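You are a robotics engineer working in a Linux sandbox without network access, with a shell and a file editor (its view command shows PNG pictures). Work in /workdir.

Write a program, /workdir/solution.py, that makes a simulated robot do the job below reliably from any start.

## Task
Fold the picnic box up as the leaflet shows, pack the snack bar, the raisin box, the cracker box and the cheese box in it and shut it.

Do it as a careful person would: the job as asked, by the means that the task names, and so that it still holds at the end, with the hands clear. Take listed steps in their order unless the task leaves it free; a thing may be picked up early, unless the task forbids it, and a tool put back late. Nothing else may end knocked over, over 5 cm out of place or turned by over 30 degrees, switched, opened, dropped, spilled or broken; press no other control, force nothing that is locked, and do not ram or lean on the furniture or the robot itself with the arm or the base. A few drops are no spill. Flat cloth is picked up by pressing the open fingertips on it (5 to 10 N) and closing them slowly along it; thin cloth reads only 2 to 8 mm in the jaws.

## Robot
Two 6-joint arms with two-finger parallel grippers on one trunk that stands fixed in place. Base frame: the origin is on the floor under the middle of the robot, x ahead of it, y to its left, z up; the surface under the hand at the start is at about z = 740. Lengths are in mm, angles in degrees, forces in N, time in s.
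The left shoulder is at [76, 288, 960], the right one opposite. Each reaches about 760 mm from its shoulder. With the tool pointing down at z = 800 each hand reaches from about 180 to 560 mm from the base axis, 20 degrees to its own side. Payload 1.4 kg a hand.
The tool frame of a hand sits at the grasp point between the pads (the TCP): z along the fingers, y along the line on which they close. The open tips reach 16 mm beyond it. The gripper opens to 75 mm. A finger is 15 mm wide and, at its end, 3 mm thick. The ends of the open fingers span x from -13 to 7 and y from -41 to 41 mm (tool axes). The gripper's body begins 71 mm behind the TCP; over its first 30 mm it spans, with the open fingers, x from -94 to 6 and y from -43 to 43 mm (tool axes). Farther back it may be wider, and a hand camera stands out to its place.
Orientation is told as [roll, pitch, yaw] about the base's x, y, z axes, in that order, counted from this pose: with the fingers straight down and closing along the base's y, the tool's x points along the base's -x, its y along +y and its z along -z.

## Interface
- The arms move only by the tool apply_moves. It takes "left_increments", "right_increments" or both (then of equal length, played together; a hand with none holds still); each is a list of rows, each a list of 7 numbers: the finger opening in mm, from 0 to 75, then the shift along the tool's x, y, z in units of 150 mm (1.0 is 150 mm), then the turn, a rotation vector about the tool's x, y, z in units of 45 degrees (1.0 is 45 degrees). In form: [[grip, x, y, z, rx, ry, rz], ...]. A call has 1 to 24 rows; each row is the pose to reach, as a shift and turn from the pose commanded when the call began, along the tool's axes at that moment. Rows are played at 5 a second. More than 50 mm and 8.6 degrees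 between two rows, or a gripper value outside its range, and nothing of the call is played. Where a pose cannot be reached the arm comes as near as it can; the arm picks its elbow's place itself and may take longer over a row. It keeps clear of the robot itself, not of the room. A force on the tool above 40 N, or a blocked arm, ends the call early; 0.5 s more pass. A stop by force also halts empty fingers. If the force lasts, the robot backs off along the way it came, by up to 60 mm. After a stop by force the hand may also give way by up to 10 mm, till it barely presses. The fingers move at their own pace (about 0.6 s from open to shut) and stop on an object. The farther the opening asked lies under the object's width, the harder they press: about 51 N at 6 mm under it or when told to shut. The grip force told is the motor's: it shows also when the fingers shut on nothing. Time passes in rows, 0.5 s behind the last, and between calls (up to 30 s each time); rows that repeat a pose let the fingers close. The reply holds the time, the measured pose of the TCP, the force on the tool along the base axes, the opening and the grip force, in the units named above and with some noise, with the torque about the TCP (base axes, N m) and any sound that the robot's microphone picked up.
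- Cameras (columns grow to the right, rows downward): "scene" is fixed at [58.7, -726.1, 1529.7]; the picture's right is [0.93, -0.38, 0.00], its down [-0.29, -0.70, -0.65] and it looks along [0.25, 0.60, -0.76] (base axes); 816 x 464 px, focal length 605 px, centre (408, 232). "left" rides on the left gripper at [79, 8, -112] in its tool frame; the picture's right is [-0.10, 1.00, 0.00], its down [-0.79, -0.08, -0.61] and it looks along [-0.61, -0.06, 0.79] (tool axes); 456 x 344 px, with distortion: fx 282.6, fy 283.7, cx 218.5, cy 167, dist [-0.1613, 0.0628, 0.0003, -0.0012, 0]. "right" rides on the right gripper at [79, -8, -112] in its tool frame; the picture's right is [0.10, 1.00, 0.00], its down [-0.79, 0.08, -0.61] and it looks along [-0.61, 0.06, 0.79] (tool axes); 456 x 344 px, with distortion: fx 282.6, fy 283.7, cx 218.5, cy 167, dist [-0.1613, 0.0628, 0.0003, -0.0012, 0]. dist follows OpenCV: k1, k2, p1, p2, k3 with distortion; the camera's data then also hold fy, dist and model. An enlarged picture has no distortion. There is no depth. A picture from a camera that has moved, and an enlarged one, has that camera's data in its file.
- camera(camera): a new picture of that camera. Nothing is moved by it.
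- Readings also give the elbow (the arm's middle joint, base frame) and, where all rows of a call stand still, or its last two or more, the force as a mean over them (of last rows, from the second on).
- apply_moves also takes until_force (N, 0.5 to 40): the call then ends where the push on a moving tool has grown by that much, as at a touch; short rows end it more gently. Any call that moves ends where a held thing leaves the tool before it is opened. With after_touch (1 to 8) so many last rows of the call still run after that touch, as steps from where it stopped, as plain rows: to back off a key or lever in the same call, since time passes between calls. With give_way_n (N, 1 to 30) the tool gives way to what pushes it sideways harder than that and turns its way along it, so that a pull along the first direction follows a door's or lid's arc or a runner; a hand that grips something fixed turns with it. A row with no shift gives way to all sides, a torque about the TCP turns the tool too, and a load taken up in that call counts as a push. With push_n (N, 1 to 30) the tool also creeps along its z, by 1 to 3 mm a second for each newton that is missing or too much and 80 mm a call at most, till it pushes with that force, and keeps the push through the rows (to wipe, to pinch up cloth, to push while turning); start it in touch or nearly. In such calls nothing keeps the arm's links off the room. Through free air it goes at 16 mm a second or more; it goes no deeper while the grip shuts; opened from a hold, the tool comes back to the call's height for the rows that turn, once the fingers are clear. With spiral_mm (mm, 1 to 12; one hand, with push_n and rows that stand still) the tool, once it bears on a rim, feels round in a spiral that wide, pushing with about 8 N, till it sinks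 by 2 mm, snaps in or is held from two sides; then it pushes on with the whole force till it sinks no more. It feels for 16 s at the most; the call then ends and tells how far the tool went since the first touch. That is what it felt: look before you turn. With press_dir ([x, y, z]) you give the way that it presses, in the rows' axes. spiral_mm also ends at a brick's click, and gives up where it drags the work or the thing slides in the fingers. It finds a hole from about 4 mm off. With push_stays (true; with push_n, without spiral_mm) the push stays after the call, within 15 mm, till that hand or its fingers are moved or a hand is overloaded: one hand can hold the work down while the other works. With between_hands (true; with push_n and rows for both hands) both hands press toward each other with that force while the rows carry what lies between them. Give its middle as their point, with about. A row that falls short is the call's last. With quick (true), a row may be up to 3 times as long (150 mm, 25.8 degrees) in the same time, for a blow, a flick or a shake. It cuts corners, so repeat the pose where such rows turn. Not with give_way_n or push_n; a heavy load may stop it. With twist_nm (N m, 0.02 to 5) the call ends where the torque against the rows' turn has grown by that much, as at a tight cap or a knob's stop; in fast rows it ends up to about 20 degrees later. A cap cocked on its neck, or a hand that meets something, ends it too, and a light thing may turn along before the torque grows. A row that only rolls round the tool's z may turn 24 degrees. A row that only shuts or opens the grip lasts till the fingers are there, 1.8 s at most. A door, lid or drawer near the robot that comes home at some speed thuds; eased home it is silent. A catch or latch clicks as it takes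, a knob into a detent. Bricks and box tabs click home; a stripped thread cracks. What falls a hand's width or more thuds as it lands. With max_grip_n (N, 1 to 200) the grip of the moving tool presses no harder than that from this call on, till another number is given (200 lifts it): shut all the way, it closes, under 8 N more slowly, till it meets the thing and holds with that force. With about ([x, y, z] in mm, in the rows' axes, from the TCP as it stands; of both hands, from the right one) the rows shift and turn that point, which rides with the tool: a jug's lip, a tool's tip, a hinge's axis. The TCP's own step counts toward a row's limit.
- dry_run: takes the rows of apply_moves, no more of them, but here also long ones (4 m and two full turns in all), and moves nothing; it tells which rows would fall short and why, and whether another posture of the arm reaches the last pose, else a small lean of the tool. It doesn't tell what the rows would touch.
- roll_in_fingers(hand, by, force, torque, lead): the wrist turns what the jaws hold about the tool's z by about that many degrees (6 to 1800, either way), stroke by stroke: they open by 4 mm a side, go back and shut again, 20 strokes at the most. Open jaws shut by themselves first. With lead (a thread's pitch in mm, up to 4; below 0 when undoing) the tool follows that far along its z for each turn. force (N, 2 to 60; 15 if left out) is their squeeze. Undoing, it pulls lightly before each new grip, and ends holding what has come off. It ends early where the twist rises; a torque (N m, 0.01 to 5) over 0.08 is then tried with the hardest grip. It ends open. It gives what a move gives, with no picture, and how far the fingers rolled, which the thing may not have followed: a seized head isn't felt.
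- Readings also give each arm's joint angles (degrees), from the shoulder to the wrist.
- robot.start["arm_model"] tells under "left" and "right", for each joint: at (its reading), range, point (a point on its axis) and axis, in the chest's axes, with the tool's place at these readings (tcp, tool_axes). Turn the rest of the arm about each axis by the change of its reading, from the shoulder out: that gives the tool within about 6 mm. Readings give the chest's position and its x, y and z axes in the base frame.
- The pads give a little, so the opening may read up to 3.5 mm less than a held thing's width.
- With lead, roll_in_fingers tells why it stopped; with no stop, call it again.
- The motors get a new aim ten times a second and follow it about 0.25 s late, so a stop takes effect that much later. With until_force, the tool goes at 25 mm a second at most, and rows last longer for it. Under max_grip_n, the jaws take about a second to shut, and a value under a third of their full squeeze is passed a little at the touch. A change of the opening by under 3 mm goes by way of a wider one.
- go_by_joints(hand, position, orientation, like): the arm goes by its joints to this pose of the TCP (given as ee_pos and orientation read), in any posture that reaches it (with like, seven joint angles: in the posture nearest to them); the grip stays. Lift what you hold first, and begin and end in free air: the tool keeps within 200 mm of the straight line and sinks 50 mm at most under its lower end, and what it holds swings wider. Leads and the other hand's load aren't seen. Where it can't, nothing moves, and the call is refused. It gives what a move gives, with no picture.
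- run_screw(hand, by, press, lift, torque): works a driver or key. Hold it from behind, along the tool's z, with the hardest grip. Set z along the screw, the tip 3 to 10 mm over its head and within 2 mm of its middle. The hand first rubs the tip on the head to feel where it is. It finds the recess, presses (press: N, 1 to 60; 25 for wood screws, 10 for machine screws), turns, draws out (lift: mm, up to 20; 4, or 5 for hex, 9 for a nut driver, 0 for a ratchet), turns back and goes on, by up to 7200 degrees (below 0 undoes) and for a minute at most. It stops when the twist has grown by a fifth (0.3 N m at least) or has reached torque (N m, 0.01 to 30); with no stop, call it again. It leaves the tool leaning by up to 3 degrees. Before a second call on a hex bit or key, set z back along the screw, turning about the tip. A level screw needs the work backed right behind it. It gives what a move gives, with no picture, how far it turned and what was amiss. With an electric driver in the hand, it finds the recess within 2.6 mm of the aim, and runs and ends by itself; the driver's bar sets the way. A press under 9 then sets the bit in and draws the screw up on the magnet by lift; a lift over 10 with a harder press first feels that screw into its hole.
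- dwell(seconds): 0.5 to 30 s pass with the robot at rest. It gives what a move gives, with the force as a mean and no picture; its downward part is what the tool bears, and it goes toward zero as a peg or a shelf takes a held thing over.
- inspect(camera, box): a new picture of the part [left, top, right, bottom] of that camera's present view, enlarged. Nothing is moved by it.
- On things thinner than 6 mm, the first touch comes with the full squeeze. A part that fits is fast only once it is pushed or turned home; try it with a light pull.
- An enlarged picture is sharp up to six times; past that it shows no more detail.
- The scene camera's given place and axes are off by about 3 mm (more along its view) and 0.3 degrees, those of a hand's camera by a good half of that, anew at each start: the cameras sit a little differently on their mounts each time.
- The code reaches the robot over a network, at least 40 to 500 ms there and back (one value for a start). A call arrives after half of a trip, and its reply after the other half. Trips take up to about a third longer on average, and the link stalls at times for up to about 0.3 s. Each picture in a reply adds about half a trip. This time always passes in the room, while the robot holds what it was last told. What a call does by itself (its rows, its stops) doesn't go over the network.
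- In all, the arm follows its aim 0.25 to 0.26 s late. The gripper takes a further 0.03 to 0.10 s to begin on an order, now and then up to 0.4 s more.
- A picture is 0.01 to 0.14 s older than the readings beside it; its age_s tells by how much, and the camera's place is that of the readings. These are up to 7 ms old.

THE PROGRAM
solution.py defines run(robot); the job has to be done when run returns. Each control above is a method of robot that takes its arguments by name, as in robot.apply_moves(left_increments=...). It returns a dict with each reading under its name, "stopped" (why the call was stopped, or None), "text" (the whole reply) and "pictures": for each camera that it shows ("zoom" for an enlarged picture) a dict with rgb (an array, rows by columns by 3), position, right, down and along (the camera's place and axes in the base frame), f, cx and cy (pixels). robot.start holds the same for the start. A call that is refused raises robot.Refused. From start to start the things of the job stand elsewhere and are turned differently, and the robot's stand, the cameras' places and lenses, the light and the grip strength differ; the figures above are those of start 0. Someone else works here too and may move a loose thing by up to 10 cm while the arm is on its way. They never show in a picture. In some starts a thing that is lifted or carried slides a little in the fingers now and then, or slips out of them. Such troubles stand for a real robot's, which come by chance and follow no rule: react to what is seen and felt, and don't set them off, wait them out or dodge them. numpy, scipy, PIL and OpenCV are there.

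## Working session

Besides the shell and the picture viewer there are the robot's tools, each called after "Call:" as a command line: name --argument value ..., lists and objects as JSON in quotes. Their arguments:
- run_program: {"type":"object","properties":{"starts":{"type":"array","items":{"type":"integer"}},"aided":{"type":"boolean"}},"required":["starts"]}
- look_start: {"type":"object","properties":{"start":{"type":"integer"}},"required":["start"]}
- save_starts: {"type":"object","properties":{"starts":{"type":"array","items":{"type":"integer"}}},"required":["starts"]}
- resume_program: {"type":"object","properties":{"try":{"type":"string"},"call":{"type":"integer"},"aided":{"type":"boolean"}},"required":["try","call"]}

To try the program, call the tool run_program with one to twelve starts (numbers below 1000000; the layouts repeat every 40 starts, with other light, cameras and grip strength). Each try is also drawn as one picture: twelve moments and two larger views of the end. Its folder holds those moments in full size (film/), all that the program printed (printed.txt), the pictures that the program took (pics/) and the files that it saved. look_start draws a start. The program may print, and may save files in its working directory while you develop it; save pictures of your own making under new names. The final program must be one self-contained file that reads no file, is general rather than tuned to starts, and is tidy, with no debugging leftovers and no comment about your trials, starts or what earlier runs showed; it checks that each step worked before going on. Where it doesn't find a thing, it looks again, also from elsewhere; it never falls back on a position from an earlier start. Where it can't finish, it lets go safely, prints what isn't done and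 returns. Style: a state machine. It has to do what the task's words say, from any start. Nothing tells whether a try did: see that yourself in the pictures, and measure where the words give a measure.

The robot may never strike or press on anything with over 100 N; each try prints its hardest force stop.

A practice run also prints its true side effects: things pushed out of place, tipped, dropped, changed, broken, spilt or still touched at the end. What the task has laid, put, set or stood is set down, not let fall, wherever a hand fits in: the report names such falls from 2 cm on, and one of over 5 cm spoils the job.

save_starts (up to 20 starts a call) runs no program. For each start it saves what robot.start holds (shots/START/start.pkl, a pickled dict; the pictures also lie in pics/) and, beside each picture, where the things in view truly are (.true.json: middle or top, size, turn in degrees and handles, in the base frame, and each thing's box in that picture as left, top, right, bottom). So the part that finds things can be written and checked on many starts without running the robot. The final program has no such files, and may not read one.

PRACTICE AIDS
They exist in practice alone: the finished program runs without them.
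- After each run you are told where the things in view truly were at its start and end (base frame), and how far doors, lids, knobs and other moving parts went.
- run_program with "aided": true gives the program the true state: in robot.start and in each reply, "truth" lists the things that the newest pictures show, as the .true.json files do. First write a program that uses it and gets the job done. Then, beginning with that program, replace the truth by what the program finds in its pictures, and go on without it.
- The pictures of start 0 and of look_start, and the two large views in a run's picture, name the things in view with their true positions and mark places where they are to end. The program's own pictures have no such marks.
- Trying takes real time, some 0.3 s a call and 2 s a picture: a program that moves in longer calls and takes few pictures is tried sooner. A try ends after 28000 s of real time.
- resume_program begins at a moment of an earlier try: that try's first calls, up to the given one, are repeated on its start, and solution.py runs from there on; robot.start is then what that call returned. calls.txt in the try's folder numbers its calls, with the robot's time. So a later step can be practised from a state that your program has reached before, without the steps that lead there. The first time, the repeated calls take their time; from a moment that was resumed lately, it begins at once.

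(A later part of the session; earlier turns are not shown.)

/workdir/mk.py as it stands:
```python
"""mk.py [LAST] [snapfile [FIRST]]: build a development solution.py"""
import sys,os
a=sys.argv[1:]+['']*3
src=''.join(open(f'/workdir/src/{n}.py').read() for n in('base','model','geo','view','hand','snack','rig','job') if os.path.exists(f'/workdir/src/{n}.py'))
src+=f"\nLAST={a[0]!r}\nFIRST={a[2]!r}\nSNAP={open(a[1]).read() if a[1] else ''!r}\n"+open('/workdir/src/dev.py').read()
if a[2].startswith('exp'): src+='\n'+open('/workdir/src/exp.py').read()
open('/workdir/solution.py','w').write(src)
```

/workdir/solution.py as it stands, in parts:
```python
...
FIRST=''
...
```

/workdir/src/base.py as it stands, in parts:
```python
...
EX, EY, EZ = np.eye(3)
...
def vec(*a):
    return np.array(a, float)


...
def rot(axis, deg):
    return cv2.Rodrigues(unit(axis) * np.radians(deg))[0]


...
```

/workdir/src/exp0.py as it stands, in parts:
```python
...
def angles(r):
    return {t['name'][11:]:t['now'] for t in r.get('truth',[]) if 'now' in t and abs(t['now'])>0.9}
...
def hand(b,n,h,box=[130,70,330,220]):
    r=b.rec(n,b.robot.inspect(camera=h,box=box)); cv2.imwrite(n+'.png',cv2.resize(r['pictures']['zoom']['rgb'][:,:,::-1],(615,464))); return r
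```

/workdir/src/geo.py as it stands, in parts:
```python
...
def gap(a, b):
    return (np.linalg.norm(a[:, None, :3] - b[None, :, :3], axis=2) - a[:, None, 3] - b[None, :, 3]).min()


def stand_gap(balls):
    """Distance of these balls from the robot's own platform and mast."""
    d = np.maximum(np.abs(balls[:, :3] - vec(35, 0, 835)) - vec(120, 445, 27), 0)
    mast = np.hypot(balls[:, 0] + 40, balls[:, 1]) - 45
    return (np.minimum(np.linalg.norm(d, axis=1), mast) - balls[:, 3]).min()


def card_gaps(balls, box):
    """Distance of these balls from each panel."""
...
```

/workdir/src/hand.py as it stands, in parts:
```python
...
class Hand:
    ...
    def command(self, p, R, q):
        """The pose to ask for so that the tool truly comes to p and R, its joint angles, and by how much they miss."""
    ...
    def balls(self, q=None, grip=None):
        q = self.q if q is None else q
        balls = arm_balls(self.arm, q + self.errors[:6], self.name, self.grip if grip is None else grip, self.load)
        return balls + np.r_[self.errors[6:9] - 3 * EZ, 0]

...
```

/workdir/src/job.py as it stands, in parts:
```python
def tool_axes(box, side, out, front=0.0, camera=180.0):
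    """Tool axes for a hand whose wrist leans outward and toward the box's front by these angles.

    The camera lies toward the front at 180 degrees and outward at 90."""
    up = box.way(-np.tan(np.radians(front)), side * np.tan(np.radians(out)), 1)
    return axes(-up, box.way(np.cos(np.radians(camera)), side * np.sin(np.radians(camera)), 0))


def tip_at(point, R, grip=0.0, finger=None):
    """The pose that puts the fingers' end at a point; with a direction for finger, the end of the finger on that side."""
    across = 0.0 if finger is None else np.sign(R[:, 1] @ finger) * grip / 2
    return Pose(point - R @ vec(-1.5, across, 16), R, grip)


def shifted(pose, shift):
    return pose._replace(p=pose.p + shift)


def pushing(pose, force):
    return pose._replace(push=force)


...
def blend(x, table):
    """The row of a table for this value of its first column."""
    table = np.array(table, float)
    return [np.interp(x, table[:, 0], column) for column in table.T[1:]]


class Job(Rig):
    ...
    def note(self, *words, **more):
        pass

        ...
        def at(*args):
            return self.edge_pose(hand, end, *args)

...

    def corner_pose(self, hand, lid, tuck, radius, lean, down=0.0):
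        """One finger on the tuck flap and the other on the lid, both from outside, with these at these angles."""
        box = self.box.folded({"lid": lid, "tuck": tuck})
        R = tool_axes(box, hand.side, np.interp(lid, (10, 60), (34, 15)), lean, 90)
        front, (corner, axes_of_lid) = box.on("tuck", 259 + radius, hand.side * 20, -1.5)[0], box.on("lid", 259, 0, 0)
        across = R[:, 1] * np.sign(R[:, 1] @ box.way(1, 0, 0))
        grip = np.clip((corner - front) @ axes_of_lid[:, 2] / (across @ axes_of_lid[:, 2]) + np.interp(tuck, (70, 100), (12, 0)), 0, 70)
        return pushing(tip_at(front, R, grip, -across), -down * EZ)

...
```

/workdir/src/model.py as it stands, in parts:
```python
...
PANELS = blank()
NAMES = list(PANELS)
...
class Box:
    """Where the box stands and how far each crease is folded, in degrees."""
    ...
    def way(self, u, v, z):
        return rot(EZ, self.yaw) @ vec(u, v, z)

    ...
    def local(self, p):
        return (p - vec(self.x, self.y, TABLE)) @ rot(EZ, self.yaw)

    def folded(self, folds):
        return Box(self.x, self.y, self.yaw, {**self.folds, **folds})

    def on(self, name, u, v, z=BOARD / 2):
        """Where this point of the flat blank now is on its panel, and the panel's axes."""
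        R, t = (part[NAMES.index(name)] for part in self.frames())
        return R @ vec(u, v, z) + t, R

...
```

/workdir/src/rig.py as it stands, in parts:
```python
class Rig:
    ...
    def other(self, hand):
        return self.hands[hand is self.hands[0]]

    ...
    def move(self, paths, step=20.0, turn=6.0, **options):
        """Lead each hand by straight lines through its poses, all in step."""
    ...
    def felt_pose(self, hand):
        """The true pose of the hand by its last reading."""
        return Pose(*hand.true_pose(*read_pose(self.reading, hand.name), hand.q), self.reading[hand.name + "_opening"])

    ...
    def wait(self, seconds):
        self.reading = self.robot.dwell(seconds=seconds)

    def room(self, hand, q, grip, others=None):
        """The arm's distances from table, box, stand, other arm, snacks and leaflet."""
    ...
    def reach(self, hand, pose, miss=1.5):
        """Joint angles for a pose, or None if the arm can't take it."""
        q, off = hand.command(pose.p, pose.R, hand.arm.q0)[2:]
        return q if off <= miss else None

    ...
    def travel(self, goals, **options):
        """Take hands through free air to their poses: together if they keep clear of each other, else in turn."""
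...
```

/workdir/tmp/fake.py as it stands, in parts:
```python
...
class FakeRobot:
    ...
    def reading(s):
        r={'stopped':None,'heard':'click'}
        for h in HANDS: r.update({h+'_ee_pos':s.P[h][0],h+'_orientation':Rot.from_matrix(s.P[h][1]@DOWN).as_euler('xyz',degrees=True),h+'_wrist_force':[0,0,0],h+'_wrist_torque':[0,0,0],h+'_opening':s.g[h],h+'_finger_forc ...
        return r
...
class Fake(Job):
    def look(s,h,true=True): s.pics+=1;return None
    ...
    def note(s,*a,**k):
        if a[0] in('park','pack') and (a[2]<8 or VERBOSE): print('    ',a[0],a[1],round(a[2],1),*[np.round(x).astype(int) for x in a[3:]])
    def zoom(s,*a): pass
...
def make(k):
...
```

View /workdir/runs/057_start36/film.png

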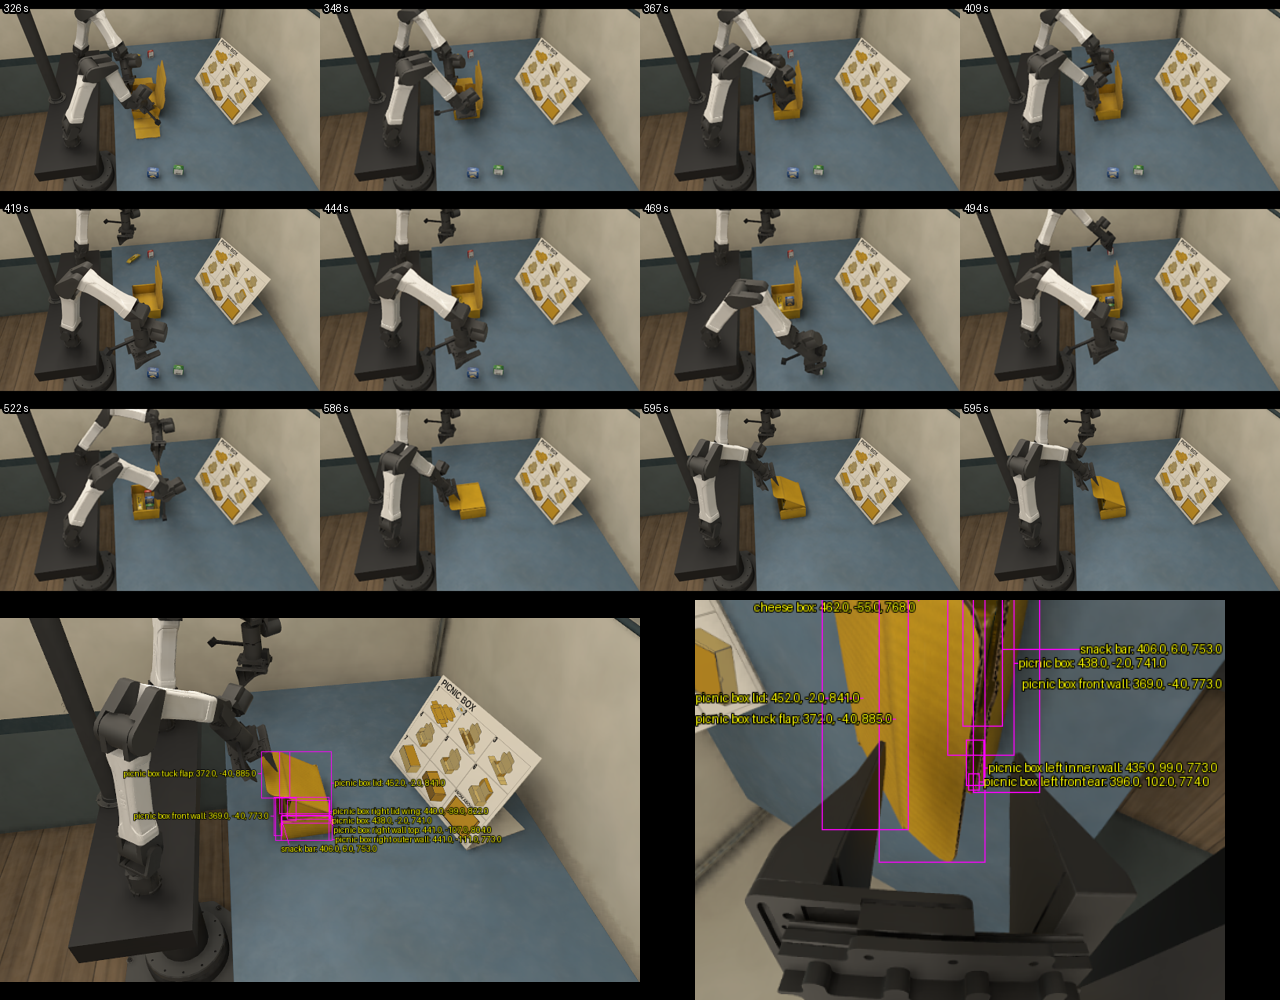

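```bash
cd /workdir
python3 - <<'E'
s=open('src/job.py').read()
a=s.index('    def corner_pose')
s=s[:a]+'''    def face_pose(self, hand, panel, u, v, lid, tuck, front, force, clear=0.0):
        """The shut fingers on the outside of the lid or its tuck flap, with these at these angles."""
        point, face = self.box.folded({"lid": lid, "tuck": tuck}).on(panel, u, hand.side * v, 0)
        R = tool_axes(self.box, hand.side, 28, front, 90)
        corners = np.array([(x, y, 0) for x in (5.5, -5.5) for y in (-2.5, 2.5)]) @ R.T
        return pushing(tip_at(point - ((corners @ face[:, 2]).max() + clear) * face[:, 2], R), force * face[:, 2])

    def shut_lid(self):
        tucker, presser = self.worker, self.other(self.worker)

        def on_tuck(lid, tuck, radius, force, clear=0.0):
            return self.face_pose(tucker, "tuck", 259 + radius, 10, lid, tuck, np.interp(lid + tuck, (60, 170), (5, 28)), force, clear)

        def on_lid(lid, force, clear=0.0):
            return self.face_pose(presser, "lid", 185, 25, lid, 0, -8, force, clear)

        self.travel({tucker: shifted(on_tuck(0, 51, 44, 0, 12), 20 * EZ)})
        course = ((0, 0, 51, 44, 0), (1, 5, 75, 44, 3), (2, 15, 100, 43, 6), (3, 28, 110, 42, 6))
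        for k in range(4):
            self.move({tucker: [on_tuck(*blend(max(0, k - part), course)) for part in (0.75, 0.5, 0.25, 0)]}, 10)
            self.note("tuck", k)
        self.box.folds.update({"lid": 28, "tuck": 110})
        self.travel({presser: on_lid(28, 0, 22)})
        self.move({presser: [on_lid(30, 3)]}, 8)
        self.note("both")
        for part in ((34, 40, 46), (52, 58, 64)):
            self.move({tucker: [on_tuck(a, 110, 40, 6) for a in part], presser: [on_lid(a + 3, 6) for a in part]}, 8)
            self.note("closing", part[-1])
        self.move({tucker: [on_tuck(68, 110, 34, 6), on_tuck(73, 108, 25, 6), on_tuck(77, 104, 17, 5)], presser: [on_lid(a, 8) for a in (71, 76, 80)]}, 6)
        self.note("entered")
        self.move({tucker: [on_tuck(77, 95, 10, 0, 25)]}, 12)
        self.note("free")
        self.move({presser: [on_lid(88, 8), on_lid(95, 14)]}, 4)
        self.wait(6)
        self.note("shut")
        self.move({presser: [on_lid(92, 3), on_lid(88, 0), on_lid(88, 0, 40)]}, 8)
        self.note("off")
        self.wait(8)
        self.look(None)
        self.note("end")
        return "done"
'''
open('src/job.py','w').write(s)
E
V=1 python3 tmp/fake.py "[36]" clear_table 2>&1 | tail -3
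```

```text
  first_wing     t  24 cpu  1 stand/arm/table/leaf [116 170 106 500] lim [121  70  59  11  20  17] miss 0.0  l:tuck-3 l:tuck-6 r:right wing-6
  second_wing    t  34 cpu  1 stand/arm/table/leaf [ 64 170 106 500] lim [122  68  11   3  20  23] miss 4.0  l:left wing-6 r:right wing-3 r:tuck-3 r:tuck-6
  shut_lid       t  40 cpu  1 stand/arm/table/leaf [ 51  57 120 500] lim [108  66  33  19  44  40] miss 0.0  l:lid-12 l:lid-15 l:lid-3 l:lid-6 l:lid-9 l:tuck-12 l:tuck-15 l:tuck-3 l:tuck-6 l:tuck-9 r:tuck-3
```

```bash
cd /workdir; cat > tmp/l3.py <<'E'
import sys;sys.argv=sys.argv[:1]
exec(open('/workdir/tmp/fake.py').read().split("if __name__")[0])
J=make(36);J.box=Box(410,-2,-1,{n:90 for n in NAMES[1:]});J.box.folds.update(back=87,front=86,lid=0,tuck=51)
L,R=J.hands
for lid,tuck,r in((0,51,44),(5,75,44),(15,100,43),(28,110,42),(46,110,40),(64,110,40),(77,104,17),(90,90,-30)):
    B=J.box.folded(dict(lid=lid,tuck=tuck))
    a=J.face_pose(R,'tuck',259+r,10,lid,tuck,np.interp(lid+tuck,(60,170),(5,28)),0);b=J.face_pose(L,'lid',185,25,lid,0,-8,0)
    qa,qb=J.reach(R,a,9),J.reach(L,b,9);ba,bb=R.balls(qa,0),L.balls(qb,0)
    f=lambda x:(round(card_gaps(x[6:33],B).min()),round(card_gaps(x[33:][[i for i in range(24) if i%12>0]],B).min()))
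    print(lid,tuck,'R',f(ba),round(stand_gap(ba[4:])),qa.round(),'L',f(bb),qb.round(),'gap',round(gap(ba,bb)),round(min(gap(ba[:17],bb),gap(ba,bb[:17]))))
E
python3 tmp/l3.py
```

```text
0 51 R (73, 13) 228 [ 32.  36.  56.  66.  69. -54.] L (-11, -12) [ 27.  60.  37.  75.  62. -60.] gap -5 8
5 75 R (76, 17) 211 [ 35.  26.  76.  52.  73. -53.] L (4, -7) [ 27.  58.  41.  73.  62. -60.] gap 15 27
15 100 R (65, 15) 201 [ 39.  18.  96.  34.  79. -51.] L (10, 6) [ 28.  55.  48.  70.  62. -60.] gap 30 49
28 110 R (53, 10) 195 [ 43.  14. 109.  22.  85. -50.] L (21, 11) [ 28.  51.  55.  65.  62. -59.] gap 38 63
46 110 R (44, 5) 155 [ 47.  13. 120.  11.  90. -48.] L (43, 15) [ 29.  47.  64.  60.  62. -58.] gap 49 74
64 110 R (34, 0) 121 [ 50.  16. 128.  -2.  94. -46.] L (65, 16) [ 30.  45.  71.  55.  62. -57.] gap 60 82
77 104 R (40, -2) 114 [ 51.  16. 129.  -3.  94. -46.] L (76, 16) [ 30.  44.  75.  52.  62. -57.] gap 59 82
90 90 R (91, 40) 120 [ 51.  13. 128.   1.  95. -45.] L (69, 15) [ 30.  44.  77.  49.  62. -57.] gap 55 83
```

```bash
cd /workdir; sed -i 's/"lid", 185, 25, lid, 0, -8/"lid", 185, 35, lid, 0, -8/' src/job.py; ls runs/057_start36/snap*; python3 mk.py done runs/057_start36/snap_shut_lid_276.txt
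```

```text
runs/057_start36/snap_done_290.txt
runs/057_start36/snap_first_side_166.txt
runs/057_start36/snap_first_wing_250.txt
runs/057_start36/snap_pack_212.txt
runs/057_start36/snap_roll_side_175.txt
runs/057_start36/snap_roll_side_201.txt
runs/057_start36/snap_second_side_188.txt
runs/057_start36/snap_second_wing_261.txt
runs/057_start36/snap_shut_lid_276.txt
```

Call:
resume_program --try "057_start36" --call 276 --aided true

```text
start 36: the program ran to its end; ended at 601 s after 16 calls; force stops 0; side effects: none; picture: runs/058_start36/film.png
truly, at the start (base frame, mm): picnic box middle [418.0, 38.0, 741.0], turned -93.0 degrees; snack bar middle [623.0, 368.0, 750.0], turned 67.0 degrees; picnic box inside top [422.0, 38.0, 743.0], turned -93.0 degrees; raisin box middle [390.0, 379.0, 768.0], turned -180.0 degrees; cracker box middle [508.0, -349.0, 768.0], turned -51.0 degrees; cheese box middle [389.0, -328.0, 765.0], turned 152.0 degrees; picnic box left outer wall middle [425.0, 178.0, 741.0], turned to 0.0 degrees (shut 90.0, open 0.0); picnic box left wall top middle [427.0, 212.0, 741.0], turned to 0.0 degrees (shut 90.0, open 0.0); picnic box left front ear middle [328.0, 177.0, 741.0], turned to -0.0 degrees (shut 90.0, open 0.0); picnic box left inner wall middle [429.0, 247.0, 741.0], turned to 0.0 degrees (shut 90.0, open 0.0); picnic box left back ear middle [522.0, 168.0, 741.0], turned to 0.0 degrees (shut 90.0, open 0.0); picnic box front wall middle [321.0, 43.0, 741.0], turned to 0.0 degrees (shut 90.0, open 0.0); picnic box right front ear middle [315.0, -92.0, 741.0], turned to -0.0 degrees (shut 90.0, open 0.0); picnic box back wall middle [516.0, 33.0, 741.0], turned to -0.0 degrees (shut 90.0, open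 0.0); picnic box right outer wall middle [411.0, -102.0, 741.0], turned to 0.0 degrees (shut 90.0, open 0.0); picnic box right wall top middle [409.0, -137.0, 741.0], turned to 0.0 degrees (shut 90.0, open 0.0)
truly, at the end (base frame, mm): picnic box middle [372.0, -8.0, 741.0], turned -77.0 degrees; snack bar middle [343.0, -5.0, 753.0], turned -79.0 degrees; picnic box inside top [376.0, -7.0, 743.0], turned -77.0 degrees; raisin box middle [383.0, 50.0, 771.0], turned -169.0 degrees; cracker box middle [400.0, -4.0, 771.0], turned 11.0 degrees; cheese box middle [407.0, -56.0, 768.0], turned -168.0 degrees; picnic box lid middle [421.0, 3.0, 868.0], turned to 11.6 degrees (shut 90.0, open 0.0); picnic box left lid wing middle [377.0, 93.0, 864.0], turned to 90.5 degrees (shut 90.0, open 0.0); picnic box front wall middle [305.0, -23.0, 773.0], turned to 86.4 degrees (shut 90.0, open 0.0); picnic box tuck flap middle [380.0, -6.0, 934.0], turned to 71.7 degrees (shut 90.0, open 0.0); picnic box back wall middle [436.0, 7.0, 773.0], turned to 91.2 degrees (shut 90.0, open 0.0); picnic box left wall top middle [348.0, 95.0, 804.0], turned to 92.0 degrees (shut 90.0, open 0.0); picnic box right wall top middle [395.0, -110.0, 804.0], turned to 92.7 degrees (shut 90.0, open 0.0); picnic box right lid wing middle [420.0, -96.0, 864.0], turned to 90.7 degrees (shut 90.0, open 0.0); picnic box left back ear middle [383.0, 103.0, 771.0], turned to 89.6 degrees (shut 90.0, open 0.0); picnic box right front ear middle [357.0, -119.0, 774.0], turned to 89.6 degrees (shut 90.0, open 0.0)
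truly, parts that move: picnic box left outer wall turns from 90 (shut) to 0 (open) degrees: 0 at the start, 0 to 90.4 on the way, 89.6 at the end; picnic box left wall top turns from 90 (shut) to 0 (open) degrees: 0 at the start, 0 to 92 on the way, 92 at the end; picnic box left front ear turns from 90 (shut) to 0 (open) degrees: -0 at the start, -0 to 90 on the way, 89.6 at the end; picnic box left inner wall turns from 90 (shut) to 0 (open) degrees: 0 at the start, 0 to 110.8 on the way, 87.3 at the end; picnic box left back ear turns from 90 (shut) to 0 (open) degrees: 0 at the start, 0 to 96.3 on the way, 89.6 at the end; picnic box front wall turns from 90 (shut) to 0 (open) degrees: 0 at the start, 0 to 87.9 on the way, 86.4 at the end; picnic box right front ear turns from 90 (shut) to 0 (open) degrees: -0 at the start, -0 to 90 on the way, 89.6 at the end; picnic box back wall turns from 90 (shut) to 0 (open) degrees: -0 at the start, -0 to 91.2 on the way, 91.2 at the end
== shut_lid 276 t 562.0
278 tuck 0 tip [50, -10, 226] d [-1, 0, -1] a 0 F [3, 1, 0] H 0 | 410 -2 -1 tu51 RW91 LW91 RT93 ba87 RBE90 RI86 RO90 RFE90 fr86
279 tuck 1 tip [26, -10, 207] d [-1, 0, -2] a 0 F [4, 1, 2] H 0 | 410 -2 -1 tu65 li10 RW91 LW91 RT93 ba87 RBE90 RI86 RO90 fr86 RFE90
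280 tuck 2 tip [12, -10, 182] d [8, 0, 2] a 1 F [1, 0, 7] H 0 | 410 -2 -1 tu106 li16 RW91 LW91 RT93 ba87 RI86 fr86 RBE90 RO90 RFE90
281 tuck 3 tip [-6, -10, 160] d [9, 0, 3] a 2 F [2, 2, 3] H 0 | 410 -2 -1 tu118 li16 RW91 LW91 RT93 fr86 ba87 RI86 RO90 RFE90 RBE90
283 both tip [-13, -12, 156] d [2, -2, -1] a 0 F [-1, 0, 2] H 24 | 410 -2 -1 tu117 li17 LW91 RW91 ba89 LBE90 LI87 LO90 RT93 fr86 LFE90
284 closing 46 tip [-31, -14, 129] d [8, -4, 2] a 1 F [0, 1, 2] H 3 | 405 -3 1 tu127 li28 LW91 RW91 ba91 LBE90 LI87 fr86 LO90 RT93 RFE90
285 closing 64 tip [-38, -12, 99] d [15, -2, 8] a 3 F [1, 1, 2] H 0 | 378 -7 11 li13 LW91 ba91 tu83 RW91 fr86 RT93 LBE90 LI87 RI87 LO90
286 entered tip [-45, -11, 93] d [14, -1, 8] a 3 F [0, 0, 0] H 3 | 375 -7 12 li15 ba91 LW91 tu86 fr86 RW91 LBE90 RT93 LI87 LO90 RI87
287 free tip [-82, -10, 98] d [2, 0, -1] a 0 F [2, 1, 0] H 2 | 373 -7 12 li12 ba91 fr86 LW90 LBE90 tu72 LI87 LO90 RW91 RT93 RFE90
289 shut tip [-82, -10, 98] d [2, 0, -1] a 0 F [1, 1, 0] H 21 | 373 -8 12 li13 ba91 fr86 LW90 LBE90 tu72 LI87 LO90 RW91 RT93 RFE90
290 off tip [-82, -10, 98] d [2, 0, -1] a 0 F [1, 0, 0] H -1 | 372 -8 13 li12 LW90 fr86 ba91 tu72 RT93 RW91 LBE90 RFE90 RI87 LFE90
292 end tip [-82, -10, 98] d [2, 0, -1] a 0 F [0, 0, -1] H 0 | 372 -8 13 li12 LW90 fr86 tu72 ba91 LT92 RT93 RW91 LBE90 RFE90
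== done 292 t 600.9
```

```bash
cd /workdir
python3 - <<'E'
s=open('src/job.py').read()
a=s.index('    def shut_lid')
s=s[:a]+'''    def corner_pose(self, hand, lid, tuck, clear=0.0, fold=0.0, close=0.0):
        """One finger on the tuck flap and the other on the lid or clear of it, both from outside, with these at these angles."""
        box = self.box.folded({"lid": lid, "tuck": tuck})
        R = tool_axes(box, hand.side, 22, np.clip(lid + tuck / 2 - 92, -20, 34), 90)
        (front, flap), (corner, face) = box.on("tuck", 259 + 38, hand.side * 10, 0), box.on("lid", 259, 0, 0)
        across = R[:, 1] * np.sign(R[:, 1] @ box.way(1, 0, 0))
        grip = min(72, (corner - front) @ face[:, 2] / (across @ face[:, 2]) + clear)
        return pushing(tip_at(front - 4 * R[:, 0], R, grip, -across), fold * flap[:, 2] + close * face[:, 2])

    def shut_lid(self):
        hand = self.worker
        self.travel({hand: shifted(self.corner_pose(hand, 0, 51, 30), 25 * EZ)})
        course = ((0, 0, 51, 30, 0, 0), (1, 7, 72, 30, 2.5, 0), (2, 13, 98, 25, 5, 0), (3, 16, 108, 15, 5, 0), (4, 17, 110, 0, 3, 1),
                  (5, 30, 110, 0, 2, 3), (6, 45, 110, 0, 1, 3), (7, 60, 110, 0, 0, 3), (8, 73, 110, 0, 0, 3))
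        for k in range(9):
            self.move({hand: [self.corner_pose(hand, *blend(max(0, k - part), course)) for part in (0.75, 0.5, 0.25, 0)]}, 10)
            self.note("corner", k, self.reading[hand.name + "_opening"], self.reading[hand.name + "_finger_force"])
        last = self.corner_pose(hand, 73, 110, 0, 0, 3)
        across = last.R[:, 1] * np.sign(last.R[:, 1] @ self.box.way(1, 0, 0))
        rear = last.p + last.R @ vec(-1.5, 0, 16) + across * last.grip / 2

        def on_lid(lid, down):
            hinge = self.box.on("lid", 129.5, 0)[0]
            R = tool_axes(self.box, hand.side, 22, np.interp(lid, (73, 90), (34, 20)), 90)
            return pushing(tip_at(hinge + rot(self.box.way(0, -1, 0), lid - 73) @ (rear - hinge), R, 74, across), -down * EZ)

        self.move({hand: [on_lid(74, 3)] * 3})
        self.note("opened")
        self.move({hand: [on_lid(82, 4)]}, 5)
        self.note("down")
        self.move({hand: [on_lid(93, 10)]}, 5)
        self.wait(6)
        self.note("shut")
        self.move({hand: [on_lid(90, 0), on_lid(85, 0), shifted(on_lid(85, 0), 70 * EZ)]}, 10)
        self.note("off")
        self.wait(8)
        self.look(None)
        self.note("end")
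        return "done"
'''
open('src/job.py','w').write(s)
E
V=1 python3 tmp/fake.py "[36]" clear_table 2>&1 | tail -1;  python3 mk.py done runs/057_start36/snap_shut_lid_276.txt
```

```text
  shut_lid       t  39 cpu  1 stand/arm/table/leaf [ 45 253 111 500] lim [109  64  29   0  46  43] miss 13.7 BAD r:lid-3 r:lid-6 r:tuck-12 r:tuck-3 r:tuck-6 r:tuck-9
```

```bash
cd /workdir; cat > tmp/l3.py <<'E'
import sys;sys.argv=sys.argv[:1]
exec(open('/workdir/tmp/fake.py').read().split("if __name__")[0])
J=make(36);L,R=J.hands
print(R.arm.lo,R.arm.hi)
for x in(380,410):
  J.box=Box(x,-2,-1,{n:90 for n in NAMES[1:]});J.box.folds.update(back=87,front=86,lid=0,tuck=51)
  for u,z in((45,235),(30,190),(10,160)):
    for out in(10,22,40):
        print(x,u,z,out,[(f,round(R.command(*tip_at(J.box.at(u,-10,z),tool_axes(J.box,-1,out,f,90))[:2],R.arm.q0)[3])) for f in(-25,-20,-15,-10,-5,0,5)])
E
python3 tmp/l3.py
```

```text
[-146.  -86.    4.  -86.    4. -116.] [171. 116. 173.  86. 176. 116.]
380 45 235 10 [(-25, 27), (-20, 22), (-15, 18), (-10, 14), (-5, 9), (0, 5), (5, 0)]
380 45 235 22 [(-25, 19), (-20, 14), (-15, 10), (-10, 5), (-5, 1), (0, 0), (5, 0)]
380 45 235 40 [(-25, 6), (-20, 2), (-15, 0), (-10, 0), (-5, 0), (0, 0), (5, 0)]
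380 30 190 10 [(-25, 19), (-20, 14), (-15, 10), (-10, 5), (-5, 1), (0, 0), (5, 0)]
380 30 190 22 [(-25, 11), (-20, 6), (-15, 2), (-10, 0), (-5, 0), (0, 0), (5, 0)]
380 30 190 40 [(-25, 0), (-20, 0), (-15, 0), (-10, 0), (-5, 0), (0, 0), (5, 0)]
380 10 160 10 [(-25, 12), (-20, 7), (-15, 3), (-10, 0), (-5, 0), (0, 0), (5, 0)]
380 10 160 22 [(-25, 4), (-20, 0), (-15, 0), (-10, 0), (-5, 0), (0, 0), (5, 0)]
380 10 160 40 [(-25, 0), (-20, 0), (-15, 0), (-10, 0), (-5, 0), (0, 0), (5, 0)]
410 45 235 10 [(-25, 32), (-20, 27), (-15, 22), (-10, 18), (-5, 13), (0, 9), (5, 4)]
410 45 235 22 [(-25, 24), (-20, 19), (-15, 14), (-10, 10), (-5, 5), (0, 1), (5, 0)]
410 45 235 40 [(-25, 11), (-20, 6), (-15, 2), (-10, 0), (-5, 0), (0, 0), (5, 0)]
410 30 190 10 [(-25, 23), (-20, 19), (-15, 14), (-10, 9), (-5, 5), (0, 0), (5, 0)]
410 30 190 22 [(-25, 16), (-20, 11), (-15, 6), (-10, 2), (-5, 0), (0, 0), (5, 0)]
410 30 190 40 [(-25, 4), (-20, 0), (-15, 0), (-10, 0), (-5, 0), (0, 0), (5, 0)]
410 10 160 10 [(-25, 17), (-20, 12), (-15, 7), (-10, 3), (-5, 0), (0, 0), (5, 0)]
410 10 160 22 [(-25, 9), (-20, 4), (-15, 0), (-10, 0), (-5, 0), (0, 0), (5, 0)]
410 10 160 40 [(-25, 0), (-20, 0), (-15, 0), (-10, 0), (-5, 0), (0, 0), (5, 0)]
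```

```bash
cd /workdir; sed -i 's/R = tool_axes(box, hand.side, 22, np.clip(lid + tuck \/ 2 - 92, -20, 34), 90)/R = tool_axes(box, hand.side, np.interp(lid, (20, 70), (36, 22)), np.clip(lid + tuck \/ 2 - 90, np.interp(tuck, (50, 105), (-3, -13)), 34), 90)/' src/job.py; V=1 python3 tmp/fake.py "[36]" clear_table 2>&1 | tail -1;  python3 mk.py done runs/057_start36/snap_shut_lid_276.txt
```

```text
  shut_lid       t  39 cpu  1 stand/arm/table/leaf [ 45 253 111 500] lim [109  66  33  14  44  40] miss 0.0  r:lid-3 r:lid-6 r:tuck-12 r:tuck-3 r:tuck-9
```

Call:
resume_program --try "057_start36" --call 276 --aided true

```text
start 36: the program ran to its end; ended at 606 s after 23 calls; force stops 0; side effects: none; picture: runs/059_start36/film.png
truly, at the start (base frame, mm): picnic box middle [418.0, 38.0, 741.0], turned -93.0 degrees; snack bar middle [623.0, 368.0, 750.0], turned 67.0 degrees; picnic box inside top [422.0, 38.0, 743.0], turned -93.0 degrees; raisin box middle [390.0, 379.0, 768.0], turned -180.0 degrees; cracker box middle [508.0, -349.0, 768.0], turned -51.0 degrees; cheese box middle [389.0, -328.0, 765.0], turned 152.0 degrees; picnic box left outer wall middle [425.0, 178.0, 741.0], turned to 0.0 degrees (shut 90.0, open 0.0); picnic box left wall top middle [427.0, 212.0, 741.0], turned to 0.0 degrees (shut 90.0, open 0.0); picnic box left front ear middle [328.0, 177.0, 741.0], turned to -0.0 degrees (shut 90.0, open 0.0); picnic box left inner wall middle [429.0, 247.0, 741.0], turned to 0.0 degrees (shut 90.0, open 0.0); picnic box left back ear middle [522.0, 168.0, 741.0], turned to 0.0 degrees (shut 90.0, open 0.0); picnic box front wall middle [321.0, 43.0, 741.0], turned to 0.0 degrees (shut 90.0, open 0.0); picnic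 box right front ear middle [315.0, -92.0, 741.0], turned to -0.0 degrees (shut 90.0, open 0.0); picnic box back wall middle [516.0, 33.0, 741.0], turned to -0.0 degrees (shut 90.0, open 0.0); picnic box right outer wall middle [411.0, -102.0, 741.0], turned to 0.0 degrees (shut 90.0, open 0.0); picnic box right wall top middle [409.0, -137.0, 741.0], turned to 0.0 degrees (shut 90.0, open 0.0)
truly, at the end (base frame, mm): picnic box middle [354.0, 12.0, 741.0], turned -91.0 degrees; snack bar middle [333.0, 21.0, 753.0], turned -92.0 degrees; picnic box inside top [358.0, 12.0, 743.0], turned -91.0 degrees; raisin box middle [384.0, 66.0, 771.0], turned 177.0 degrees; cracker box middle [386.0, 9.0, 771.0], turned -2.0 degrees; cheese box middle [380.0, -43.0, 768.0], turned 179.0 degrees; picnic box tuck flap middle [338.0, 13.0, 913.0], turned to 76.4 degrees (shut 90.0, open 0.0); picnic box lid middle [395.0, 11.0, 862.0], turned to 30.7 degrees (shut 90.0, open 0.0); picnic box right lid wing middle [371.0, -85.0, 853.0], turned to 90.8 degrees (shut 90.0, open 0.0); picnic box right wall top middle [352.0, -93.0, 804.0], turned to 92.4 degrees (shut 90.0, open 0.0); picnic box left lid wing middle [376.0, 109.0, 853.0], turned to 90.6 degrees (shut 90.0, open 0.0); picnic box front wall middle [286.0, 14.0, 773.0], turned to 86.4 degrees (shut 90.0, open 0.0); picnic box right outer wall middle [352.0, -96.0, 773.0], turned to 89.5 degrees (shut 90.0, open 0.0); picnic box back wall middle [423.0, 11.0, 773.0], turned to 86.6 degrees (shut 90.0, open 0.0); picnic box left wall top middle [357.0, 118.0, 804.0], turned to 92.0 degrees (shut 90.0, open 0.0); picnic box left outer wall middle [357.0, 121.0, 773.0], turned to 89.5 degrees (shut 90.0, open 0.0)
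truly, parts that move: picnic box left outer wall turns from 90 (shut) to 0 (open) degrees: 0 at the start, 0 to 89.5 on the way, 89.5 at the end; picnic box left wall top turns from 90 (shut) to 0 (open) degrees: 0 at the start, 0 to 92.7 on the way, 92 at the end; picnic box left front ear turns from 90 (shut) to 0 (open) degrees: -0 at the start, -0 to -0 on the way, -0 at the end; picnic box left inner wall turns from 90 (shut) to 0 (open) degrees: 0 at the start, 0 to 87.4 on the way, 87.4 at the end; picnic box left back ear turns from 90 (shut) to 0 (open) degrees: 0 at the start, 0 to 0 on the way, 0 at the end; picnic box front wall turns from 90 (shut) to 0 (open) degrees: 0 at the start, 0 to 86.5 on the way, 86.4 at the end; picnic box right front ear turns from 90 (shut) to 0 (open) degrees: -0 at the start, -0 to -0 on the way, -0 at the end; picnic box back wall turns from 90 (shut) to 0 (open) degrees: -0 at the start, -0 to 91.2 on the way, 86.6 at the end
== shut_lid 276 t 562.0
278 corner 0 59.9 0.1 tip [82, -7, 220] d [-1, 0, -1] a 0 F [8, 2, 2] H 0 | 410 -2 -1 tu52 RW91 LW91 ba87 RT93 LT93 RO90 LI87 fr86
279 corner 1 67.6 0.0 tip [59, -8, 201] d [-2, -1, -2] a 0 F [-7, -4, -1] H 0 | 410 -2 -1 tu67 li11 RW91 LW91 ba87 RT93 LT93 RO90 fr86 LI87
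280 corner 2 67.8 0.5 tip [43, -9, 177] d [-4, -2, -1] a 1 F [-1, -1, 4] H 0 | 410 -2 -1 tu99 li11 RW91 LW91 RT93 ba88 RO90 LT93 fr86 LI87
281 corner 3 57.2 3.6 tip [43, -10, 163] d [5, -4, -6] a 1 F [7, 2, 2] H 0 | 401 -2 -1 tilt 1 tu109 li-4 RW91 LW91 ba88 RT93 RO90 LT93 fr86 LI87
282 corner 4 51.7 55.0 tip [35, -11, 161] d [5, -4, -8] a 2 F [-6, -2, -3] H 0 | 374 -4 -1 tilt 5 tu118 li-7 RW91 LW91 ba88 RT93 RO90 LT93 fr86 LI87
283 corner 5 51.5 54.5 tip [12, -6, 157] d [3, 0, 3] a 0 F [6, -2, 7] H 0 | 368 2 -1 tu119 li-6 RW91 LW91 ba88 RT93 RO90 LT93 fr86 LI87
   ! 284 stopped in row 4 (right hand): the held thing left the tool; the commanded pose is now the
286 corner 6 44.5 6.6 tip [-15, -6, 134] d [-2, 0, -2] a 0 F [5, 2, 3] H 0 | 357 2 0 tu132 li8 RW91 ba88 LW91 RT93 RO90 LT93 fr86 LI87
   ! 287 stopped in row 3 (right hand): the held thing left the tool; the commanded pose is now the
289 corner 7 43.9 2.7 tip [-27, -10, 111] d [0, -4, 0] a 1 F [0, 0, 8] H 0 | 357 2 0 li19 tu133 RW91 RT93 ba91 LW91 RO90 fr86 LT92 LI87
290 corner 8 48.8 25.4 tip [-25, -7, 96] d [9, -1, 9] a 3 F [-7, -3, 13] H 0 | 372 11 -1 li33 tu117 RW91 RT93 ba91 RO90 fr86 LW91 LT92 LI87
291 opened tip [-33, -5, 89] d [13, 1, 11] a 3 F [0, 0, 8] H 0 | 377 10 1 li34 tu92 RW91 RT93 fr86 ba91 RO90 LW91 LT92 LI87
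292 down tip [-28, -6, 89] d [24, 0, 20] a 8 F [-6, -1, 14] H 0 | 377 10 1 tilt 2 li35 tu92 RW91 RT93 fr86 ba91 RO90 LW91 LT92 LI87
294 shut tip [-14, -5, 83] d [42, 1, 27] a 13 F [-1, -2, 20] H 0 | 379 10 2 tilt 15 li54 tu91 RW91 RT92 fr86 ba85 RO90 LW91 LT92 LI87
   ! 295 stopped in row 6 (right hand): the held thing left the tool; the commanded pose is now the
297 off tip [-56, -6, 133] d [-3, 0, -3] a 0 F [0, -1, -1] H 0 | 354 12 -1 tu76 li31 RW91 RT92 LW91 fr86 RO90 ba87 LT92 LI87
299 end tip [-56, -6, 134] d [-3, 0, -2] a 0 F [0, 0, 0] H 0 | 354 12 -1 tu76 li31 RW91 RT92 LW91 fr86 RO90 ba87 LT92 LI87 LO90
== done 299 t 605.8
```

```bash
cd /workdir
python3 - <<'E'
s=open('src/job.py').read()
a=s.index('    def face_pose')
s=s[:a]+'''    def face_pose(self, hand, panel, radius, lid, tuck, force=0.0, clear=0.0, drag=0.0):
        """The shut fingers on the outside of a panel at this distance from its crease, with lid and tuck flap at these angles."""
        hinge, way = PANELS[panel][1:3]
        point, face = self.box.folded({"lid": lid, "tuck": tuck}).on(panel, *(hinge + radius * way)[:2], 0)
        front = {"back": -18, "front": 30, "lid": 10, "tuck": np.interp(lid + tuck, (50, 170), (0, 30))}[panel]
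        R = tool_axes(self.box, hand.side, 32, front, 90)
        corners = np.array([(x, y, 0) for x in (5.5, -5.5) for y in (-2.5, 2.5)]) @ R.T
        pose = tip_at(point - corners[(corners @ face[:, 2]).argmax()] - clear * face[:, 2], R)
        return pushing(pose, force * face[:, 2] + drag * face[:, 0])

    def shut_lid(self):
        hand, stop = self.worker, self.other(self.worker)

        def on_tuck(*args):
            return self.face_pose(hand, "tuck", *args)

        self.travel({hand: on_tuck(18, 0, 51, 0, 25)})
        self.move({hand: [on_tuck(18, 0, 51), on_tuck(18, 5, 58, 4)]}, 8)
        for part in ((10, 20, 30, 40), (50, 60, 70, 78)):
            self.move({hand: [on_tuck(18, a, 58, np.interp(a, (10, 50), (4, 2)), 0, np.interp(a, (30, 60), (0, 1))) for a in part]}, 12)
            self.note("lowering", part[-1])
        self.wait(2)
        self.move({hand: [on_tuck(18, 65, 55), on_tuck(18, 50, 53), on_tuck(25, 42, 51, 0, 15)]}, 14)
        self.box.folds.update({"lid": 44, "tuck": 51})
        self.note("lowered")
        self.travel({stop: self.face_pose(stop, "back", 46, 0, 0, 0, 25), hand: self.face_pose(hand, "front", 52, 0, 0, 0, 20)})
        self.box.folds["back"] = 90
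        self.move({stop: [self.face_pose(stop, "back", 46, 0, 0), self.face_pose(stop, "back", 46, 0, 0, 3)],
                   hand: [self.face_pose(hand, "front", 52, 0, 0, 0, 5), self.face_pose(hand, "front", 52, 0, 0, 6)]}, 5)
        self.note("felt")
        felt, told = self.felt_pose(hand), hand.pose()
        self.box.x, self.box.y = self.box.at(self.box.local(felt.p + 16 * felt.R[:, 2])[0] - self.box.local(told.p + 16 * told.R[:, 2])[0], 0, 0)[:2]
        self.note("box", vec(self.box.x, self.box.y))
        self.travel({hand: on_tuck(34, 44, 51, 0, 18)})
        course = ((0, 34, 44, 51, 0), (1, 34, 50, 72, 2), (2, 34, 53, 92, 5), (3, 34, 55, 107, 6), (4, 34, 63, 107, 6), (5, 34, 72, 107, 6))
        for k in range(6):
            self.move({hand: [on_tuck(*blend(max(0, k - part), course)) for part in (0.75, 0.5, 0.25, 0)]}, 10)
            self.note("tuck", k)
        self.move({hand: [on_tuck(30, 72, 95, 0, 10), on_tuck(0, 72, 95, 0, 25), self.face_pose(hand, "lid", 135, 72, 0, 0, 30), self.face_pose(hand, "lid", 112, 72, 0, 0, 15)]}, 12)
        self.note("free")
        self.move({hand: [self.face_pose(hand, "lid", 112, a, 0, force) for a, force in ((72, 1), (82, 4), (92, 10))]}, 6)
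        self.wait(6)
        self.note("shut")
        self.move({hand: [self.face_pose(hand, "lid", 112, 90, 0, 0, clear) for clear in (0, 10, 70)], stop: [self.face_pose(stop, "back", 46, 0, 0, 0, clear) for clear in (0, 5, 30)]}, 12)
        self.note("off")
        self.wait(8)
        self.look(None)
        self.note("end")
        return "done"
'''
open('src/job.py','w').write(s)
E
V=1 python3 tmp/fake.py "[36]" clear_table 2>&1 | tail -2;  python3 mk.py done runs/057_start36/snap_shut_lid_276.txt
```

```text
  second_wing    t  34 cpu  1 stand/arm/table/leaf [ 64 170 106 500] lim [122  68  11   3  20  23] miss 4.0  l:left wing-6 r:right wing-3 r:tuck-3 r:tuck-6
  shut_lid       t  57 cpu  2 stand/arm/table/leaf [ 15  55  94 500] lim [95 44 29 13 44 40] miss 0.0 BAD l:back-3 l:back-6 l:lid-3 l:lid-6 r:lid-12 r:lid-3 r:lid-9 r:tuck-12 r:tuck-3 r:tuck-6 r:tuck-9
```

```bash
cd /workdir; cat > tmp/l3.py <<'E'
import sys;sys.argv=sys.argv[:1]
exec(open('/workdir/tmp/fake.py').read().split("if __name__")[0])
J=make(36);L,R=J.hands
for x in(410,435):
  J.box=Box(x,-2,-1,{n:90 for n in NAMES[1:]});J.box.folds.update(back=90,front=86,lid=44,tuck=51)
  for h,args in((R,('front',52,0,0,0,20)),(R,('front',52,0,0)),(L,('back',46,0,0)),(R,('tuck',34,55,107)),(R,('tuck',34,72,107)),(R,('tuck',30,72,95,0,10))):
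    p=J.face_pose(h,*args);q=J.reach(h,p,9);b=h.balls(q,0)
    print(x,args,J.room(h,q,0).round()[:3],q.round(),'card',round(card_gaps(b[6:33],J.box).min()), 'ball',np.argmin([stand_gap(b[i:i+1]) for i in range(4,len(b))])+4)
E
python3 tmp/l3.py
```

```text
410 ('front', 52, 0, 0, 0, 20) [55. 13. 65.] [ 57.  19. 137. -18.  97. -42.] card 13 ball 23
410 ('front', 52, 0, 0) [57. -7. 84.] [ 54.  21. 134. -17.  95. -44.] card -7 ball 23
410 ('back', 46, 0, 0) [ 53.   5. 155.] [ 28.  81.  14.  82.  55. -57.] card 33 ball 4
410 ('tuck', 34, 55, 107) [113.  -7. 130.] [ 50.  13. 126.  -1.  91. -46.] card 21 ball 29
410 ('tuck', 34, 72, 107) [ 75.  -6. 103.] [ 52.  18. 132. -12.  94. -46.] card 0 ball 23
410 ('tuck', 30, 72, 95, 0, 10) [82.  3. 93.] [ 54.  16. 133. -10.  95. -44.] card 9 ball 23
435 ('front', 52, 0, 0, 0, 20) [55. 13. 89.] [ 54.  21. 134. -17.  95. -45.] card 13 ball 23
435 ('front', 52, 0, 0) [ 57.  -7. 109.] [ 51.  23. 131. -15.  93. -47.] card -7 ball 23Traceback (most recent call last):
  File "/workdir/tmp/l3.py", line 8, in <module>
    print(x,args,J.room(h,q,0).round()[:3],q.round(),'card',round(card_gaps(b[6:33],J.box).min()), 'ball',np.argmin([stand_gap(b[i:i+1]) for i in range(4,len(b))])+4)
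                                           ^^^^^^^
AttributeError: 'NoneType' object has no attribute 'round'
```

```bash
cd /workdir; cat > tmp/l3.py <<'E'
import sys;sys.argv=sys.argv[:1]
exec(open('/workdir/tmp/fake.py').read().split("if __name__")[0])
J=make(36);L,R=J.hands
for x in(395,410,425):
  J.box=Box(x,-2,-1,{n:90 for n in NAMES[1:]});J.box.folds.update(back=90,front=86,lid=44,tuck=51)
  for h,u,z,cs in((R,-75,53,((32,42,90),(20,36,90),(10,32,90),(45,50,90),(20,36,60),(32,42,60))),(L,71,48,((32,-18,90),(45,-18,90),(55,-18,90),(45,-8,90),(55,-8,90),(45,-8,120)))):
    for c in cs:
        p=tip_at(J.box.at(u,0,z),tool_axes(J.box,h.side,*c));q=J.reach(h,p,3)
        if q is None: print(x,c,None);continue
        b=h.balls(q,0);print(x,h.name,c,J.room(h,q,0).round()[:3],q.round(),'card',round(card_gaps(b[6:33],J.box).min()))
E
python3 tmp/l3.py
```

```text
395 right (32, 42, 90) [54. -3. 48.] [ 63.  23. 141. -29. 111. -45.] card 15
395 right (20, 36, 90) [55. -3. 62.] [ 63.  24. 130.  -8. 112. -38.] card 7
395 right (10, 32, 90) [55. -3. 72.] [ 63.  28. 119.   9. 114. -34.] card 1
395 right (45, 50, 90) [52. -2. 22.] [ 63.  28. 150. -54. 110. -52.] card 26
395 right (20, 36, 60) [55. -3. 40.] [ 65.  25. 132. -10. 113. -61.] card 10
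395 right (32, 42, 60) [54. -2. 32.] [ 64.  25. 143. -32. 112. -65.] card 21
395 left (32, -18, 90) [ 51.   6. 176.] [ 28.  73.  31.  75.  55. -58.] card 34
395 left (45, -18, 90) [ 51.   6. 208.] [ 25.  62.  57.  54.  44. -57.] card 20
395 left (55, -18, 90) [ 39.   6. 220.] [ 22.  57.  70.  40.  35. -54.] card 20
395 left (45, -8, 90) [ 52.   6. 231.] [ 26.  52.  76.  35.  47. -56.] card 19
395 left (55, -8, 90) [ 38.   4. 237.] [ 23.  50.  85.  22.  38. -53.] card 9
395 left (45, -8, 120) [ 51.   5. 219.] [ 24.  58.  66.  40.  46. -21.] card 19
410 right (32, 42, 90) [54. -3. 58.] [ 60.  24. 139. -29. 109. -47.] card 15
410 right (20, 36, 90) [55. -3. 77.] [ 60.  25. 128.  -8. 111. -40.] card 7
410 right (10, 32, 90) [55. -3. 87.] [ 61.  29. 117.   9. 113. -36.] card 1
410 right (45, 50, 90) [53. -2. 33.] [ 60.  29. 149. -54. 108. -54.] card 26
410 right (20, 36, 60) [55. -3. 56.] [ 62.  25. 131. -11. 112. -63.] card 10
410 right (32, 42, 60) [54. -2. 42.] [ 62.  26. 141. -32. 110. -67.] card 20
410 left (32, -18, 90) [ 51.   5. 156.] [ 27.  81.  14.  82.  55. -58.] card 34
410 left (45, -18, 90) [ 51.   6. 197.] [ 24.  67.  47.  60.  44. -58.] card 20
410 left (55, -18, 90) [ 39.   6. 212.] [ 21.  61.  62.  44.  35. -55.] card 20
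410 left (45, -8, 90) [ 52.   6. 224.] [ 25.  55.  69.  39.  47. -57.] card 19
410 left (55, -8, 90) [ 39.   4. 231.] [ 22.  53.  79.  26.  38. -54.] card 9
410 left (45, -8, 120) [ 52.   5. 210.] [ 23.  61.  59.  44.  46. -22.] card 19
425 right (32, 42, 90) [55. -3. 70.] [ 58.  25. 138. -29. 108. -48.] card 14
425 right (20, 36, 90) [55. -3. 90.] [ 58.  26. 126.  -8. 110. -42.] card 6
425 right (10, 32, 90) [ 55.  -3. 102.] [ 59.  30. 115.   8. 112. -38.] card 1
425 right (45, 50, 90) [53. -2. 44.] [ 57.  29. 147. -53. 105. -56.] card 26
425 right (20, 36, 60) [55. -3. 71.] [ 60.  27. 129. -11. 111. -65.] card 10
425 right (32, 42, 60) [54. -3. 54.] [ 59.  27. 140. -32. 109. -69.] card 20
425 (32, -18, 90) None
425 left (45, -18, 90) [ 52.   6. 181.] [ 23.  73.  33.  67.  44. -59.] card 20
425 left (55, -18, 90) [ 40.   6. 203.] [ 21.  66.  53.  49.  35. -56.] card 20
425 left (45, -8, 90) [ 52.   5. 216.] [ 24.  58.  62.  43.  47. -58.] card 19
425 left (55, -8, 90) [ 39.   4. 224.] [ 21.  56.  72.  30.  37. -55.] card 9
425 left (45, -8, 120) [ 52.   5. 200.] [ 22.  66.  50.  49.  46. -23.] card 19
```

```bash
cd /workdir; python3 - <<'E'
s=open('src/job.py').read()
s=s.replace('''        front = {"back": -18, "front": 30, "lid": 10, "tuck": np.interp(lid + tuck, (50, 170), (0, 30))}[panel]
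        R = tool_axes(self.box, hand.side, 32, front, 90)
''','''        lean = {"back": (45, -14), "front": (30, 41), "lid": (30, 10), "tuck": blend(lid + tuck, ((50, 36, 0), (170, 26, 28)))}[panel]
        R = tool_axes(self.box, hand.side, *lean, 90)
''').replace('self.face_pose(hand, "front", 52, 0, 0, 0, 20)','self.face_pose(hand, "front", 52, 0, 0, 0, 14)')
open('src/job.py','w').write(s)
s=open('tmp/fake.py').read()
s=s.replace("        if a[0] in('park','pack')","        if os.environ.get('N'): print('      ',a[0],s.low.round(),round(s.miss,1),*sorted(s.hit));s.low=np.full(4,999.);s.miss=0;s.hit=set()\n        if a[0] in('park','pack')")
open('tmp/fake.py','w').write(s)
E
N=1 python3 tmp/fake.py "[36]" clear_table 2>&1 | tail -17;  python3 mk.py done runs/057_start36/snap_shut_lid_276.txt
```

```text
  second_wing    t  34 cpu  1 stand/arm/table/leaf [999 999 999 999] lim [122  68  11   3  20  23] miss 0 
       lowering [170. 299. 221. 500.] 0.0 r:tuck-3 r:tuck-6
       lowering [ 68. 267. 146. 500.] 0.0
       lowered [ 79. 267. 156. 500.] 0.0
       felt [ -2. 152.  64. 500.] 0.0 l:back-6 l:lid-3
       box [999. 999. 999. 999.] 0
       tuck [ 27.  80. 122. 500.] 0.0
       tuck [113.  87. 187. 500.] 0.0 r:tuck-3 r:tuck-6
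       tuck [104.  99. 179. 500.] 0.0 r:tuck-6
       tuck [101. 101. 168. 500.] 0.0 r:tuck-6 r:tuck-9
       tuck [ 89. 103. 152. 500.] 0.0 r:tuck-9
       tuck [ 78. 112. 133. 500.] 0.0 r:tuck-12 r:tuck-9
       free [ 56.  72. 130. 500.] 0.0 r:tuck-12 r:tuck-3 r:tuck-6
       shut [104.  71. 112. 500.] 0.0 r:lid-12 r:lid-3 r:lid-9 r:tuck-12 r:tuck-6 r:tuck-9
       off [109.  84.  65. 500.] 0.0 l:back-6 l:lid-3 r:lid-12 r:tuck-12 r:tuck-6 r:tuck-9
       end [999. 999. 999. 999.] 0
  shut_lid       t  58 cpu  2 stand/arm/table/leaf [999 999 999 999] lim [90 61 22 23 41 40] miss 0 
```

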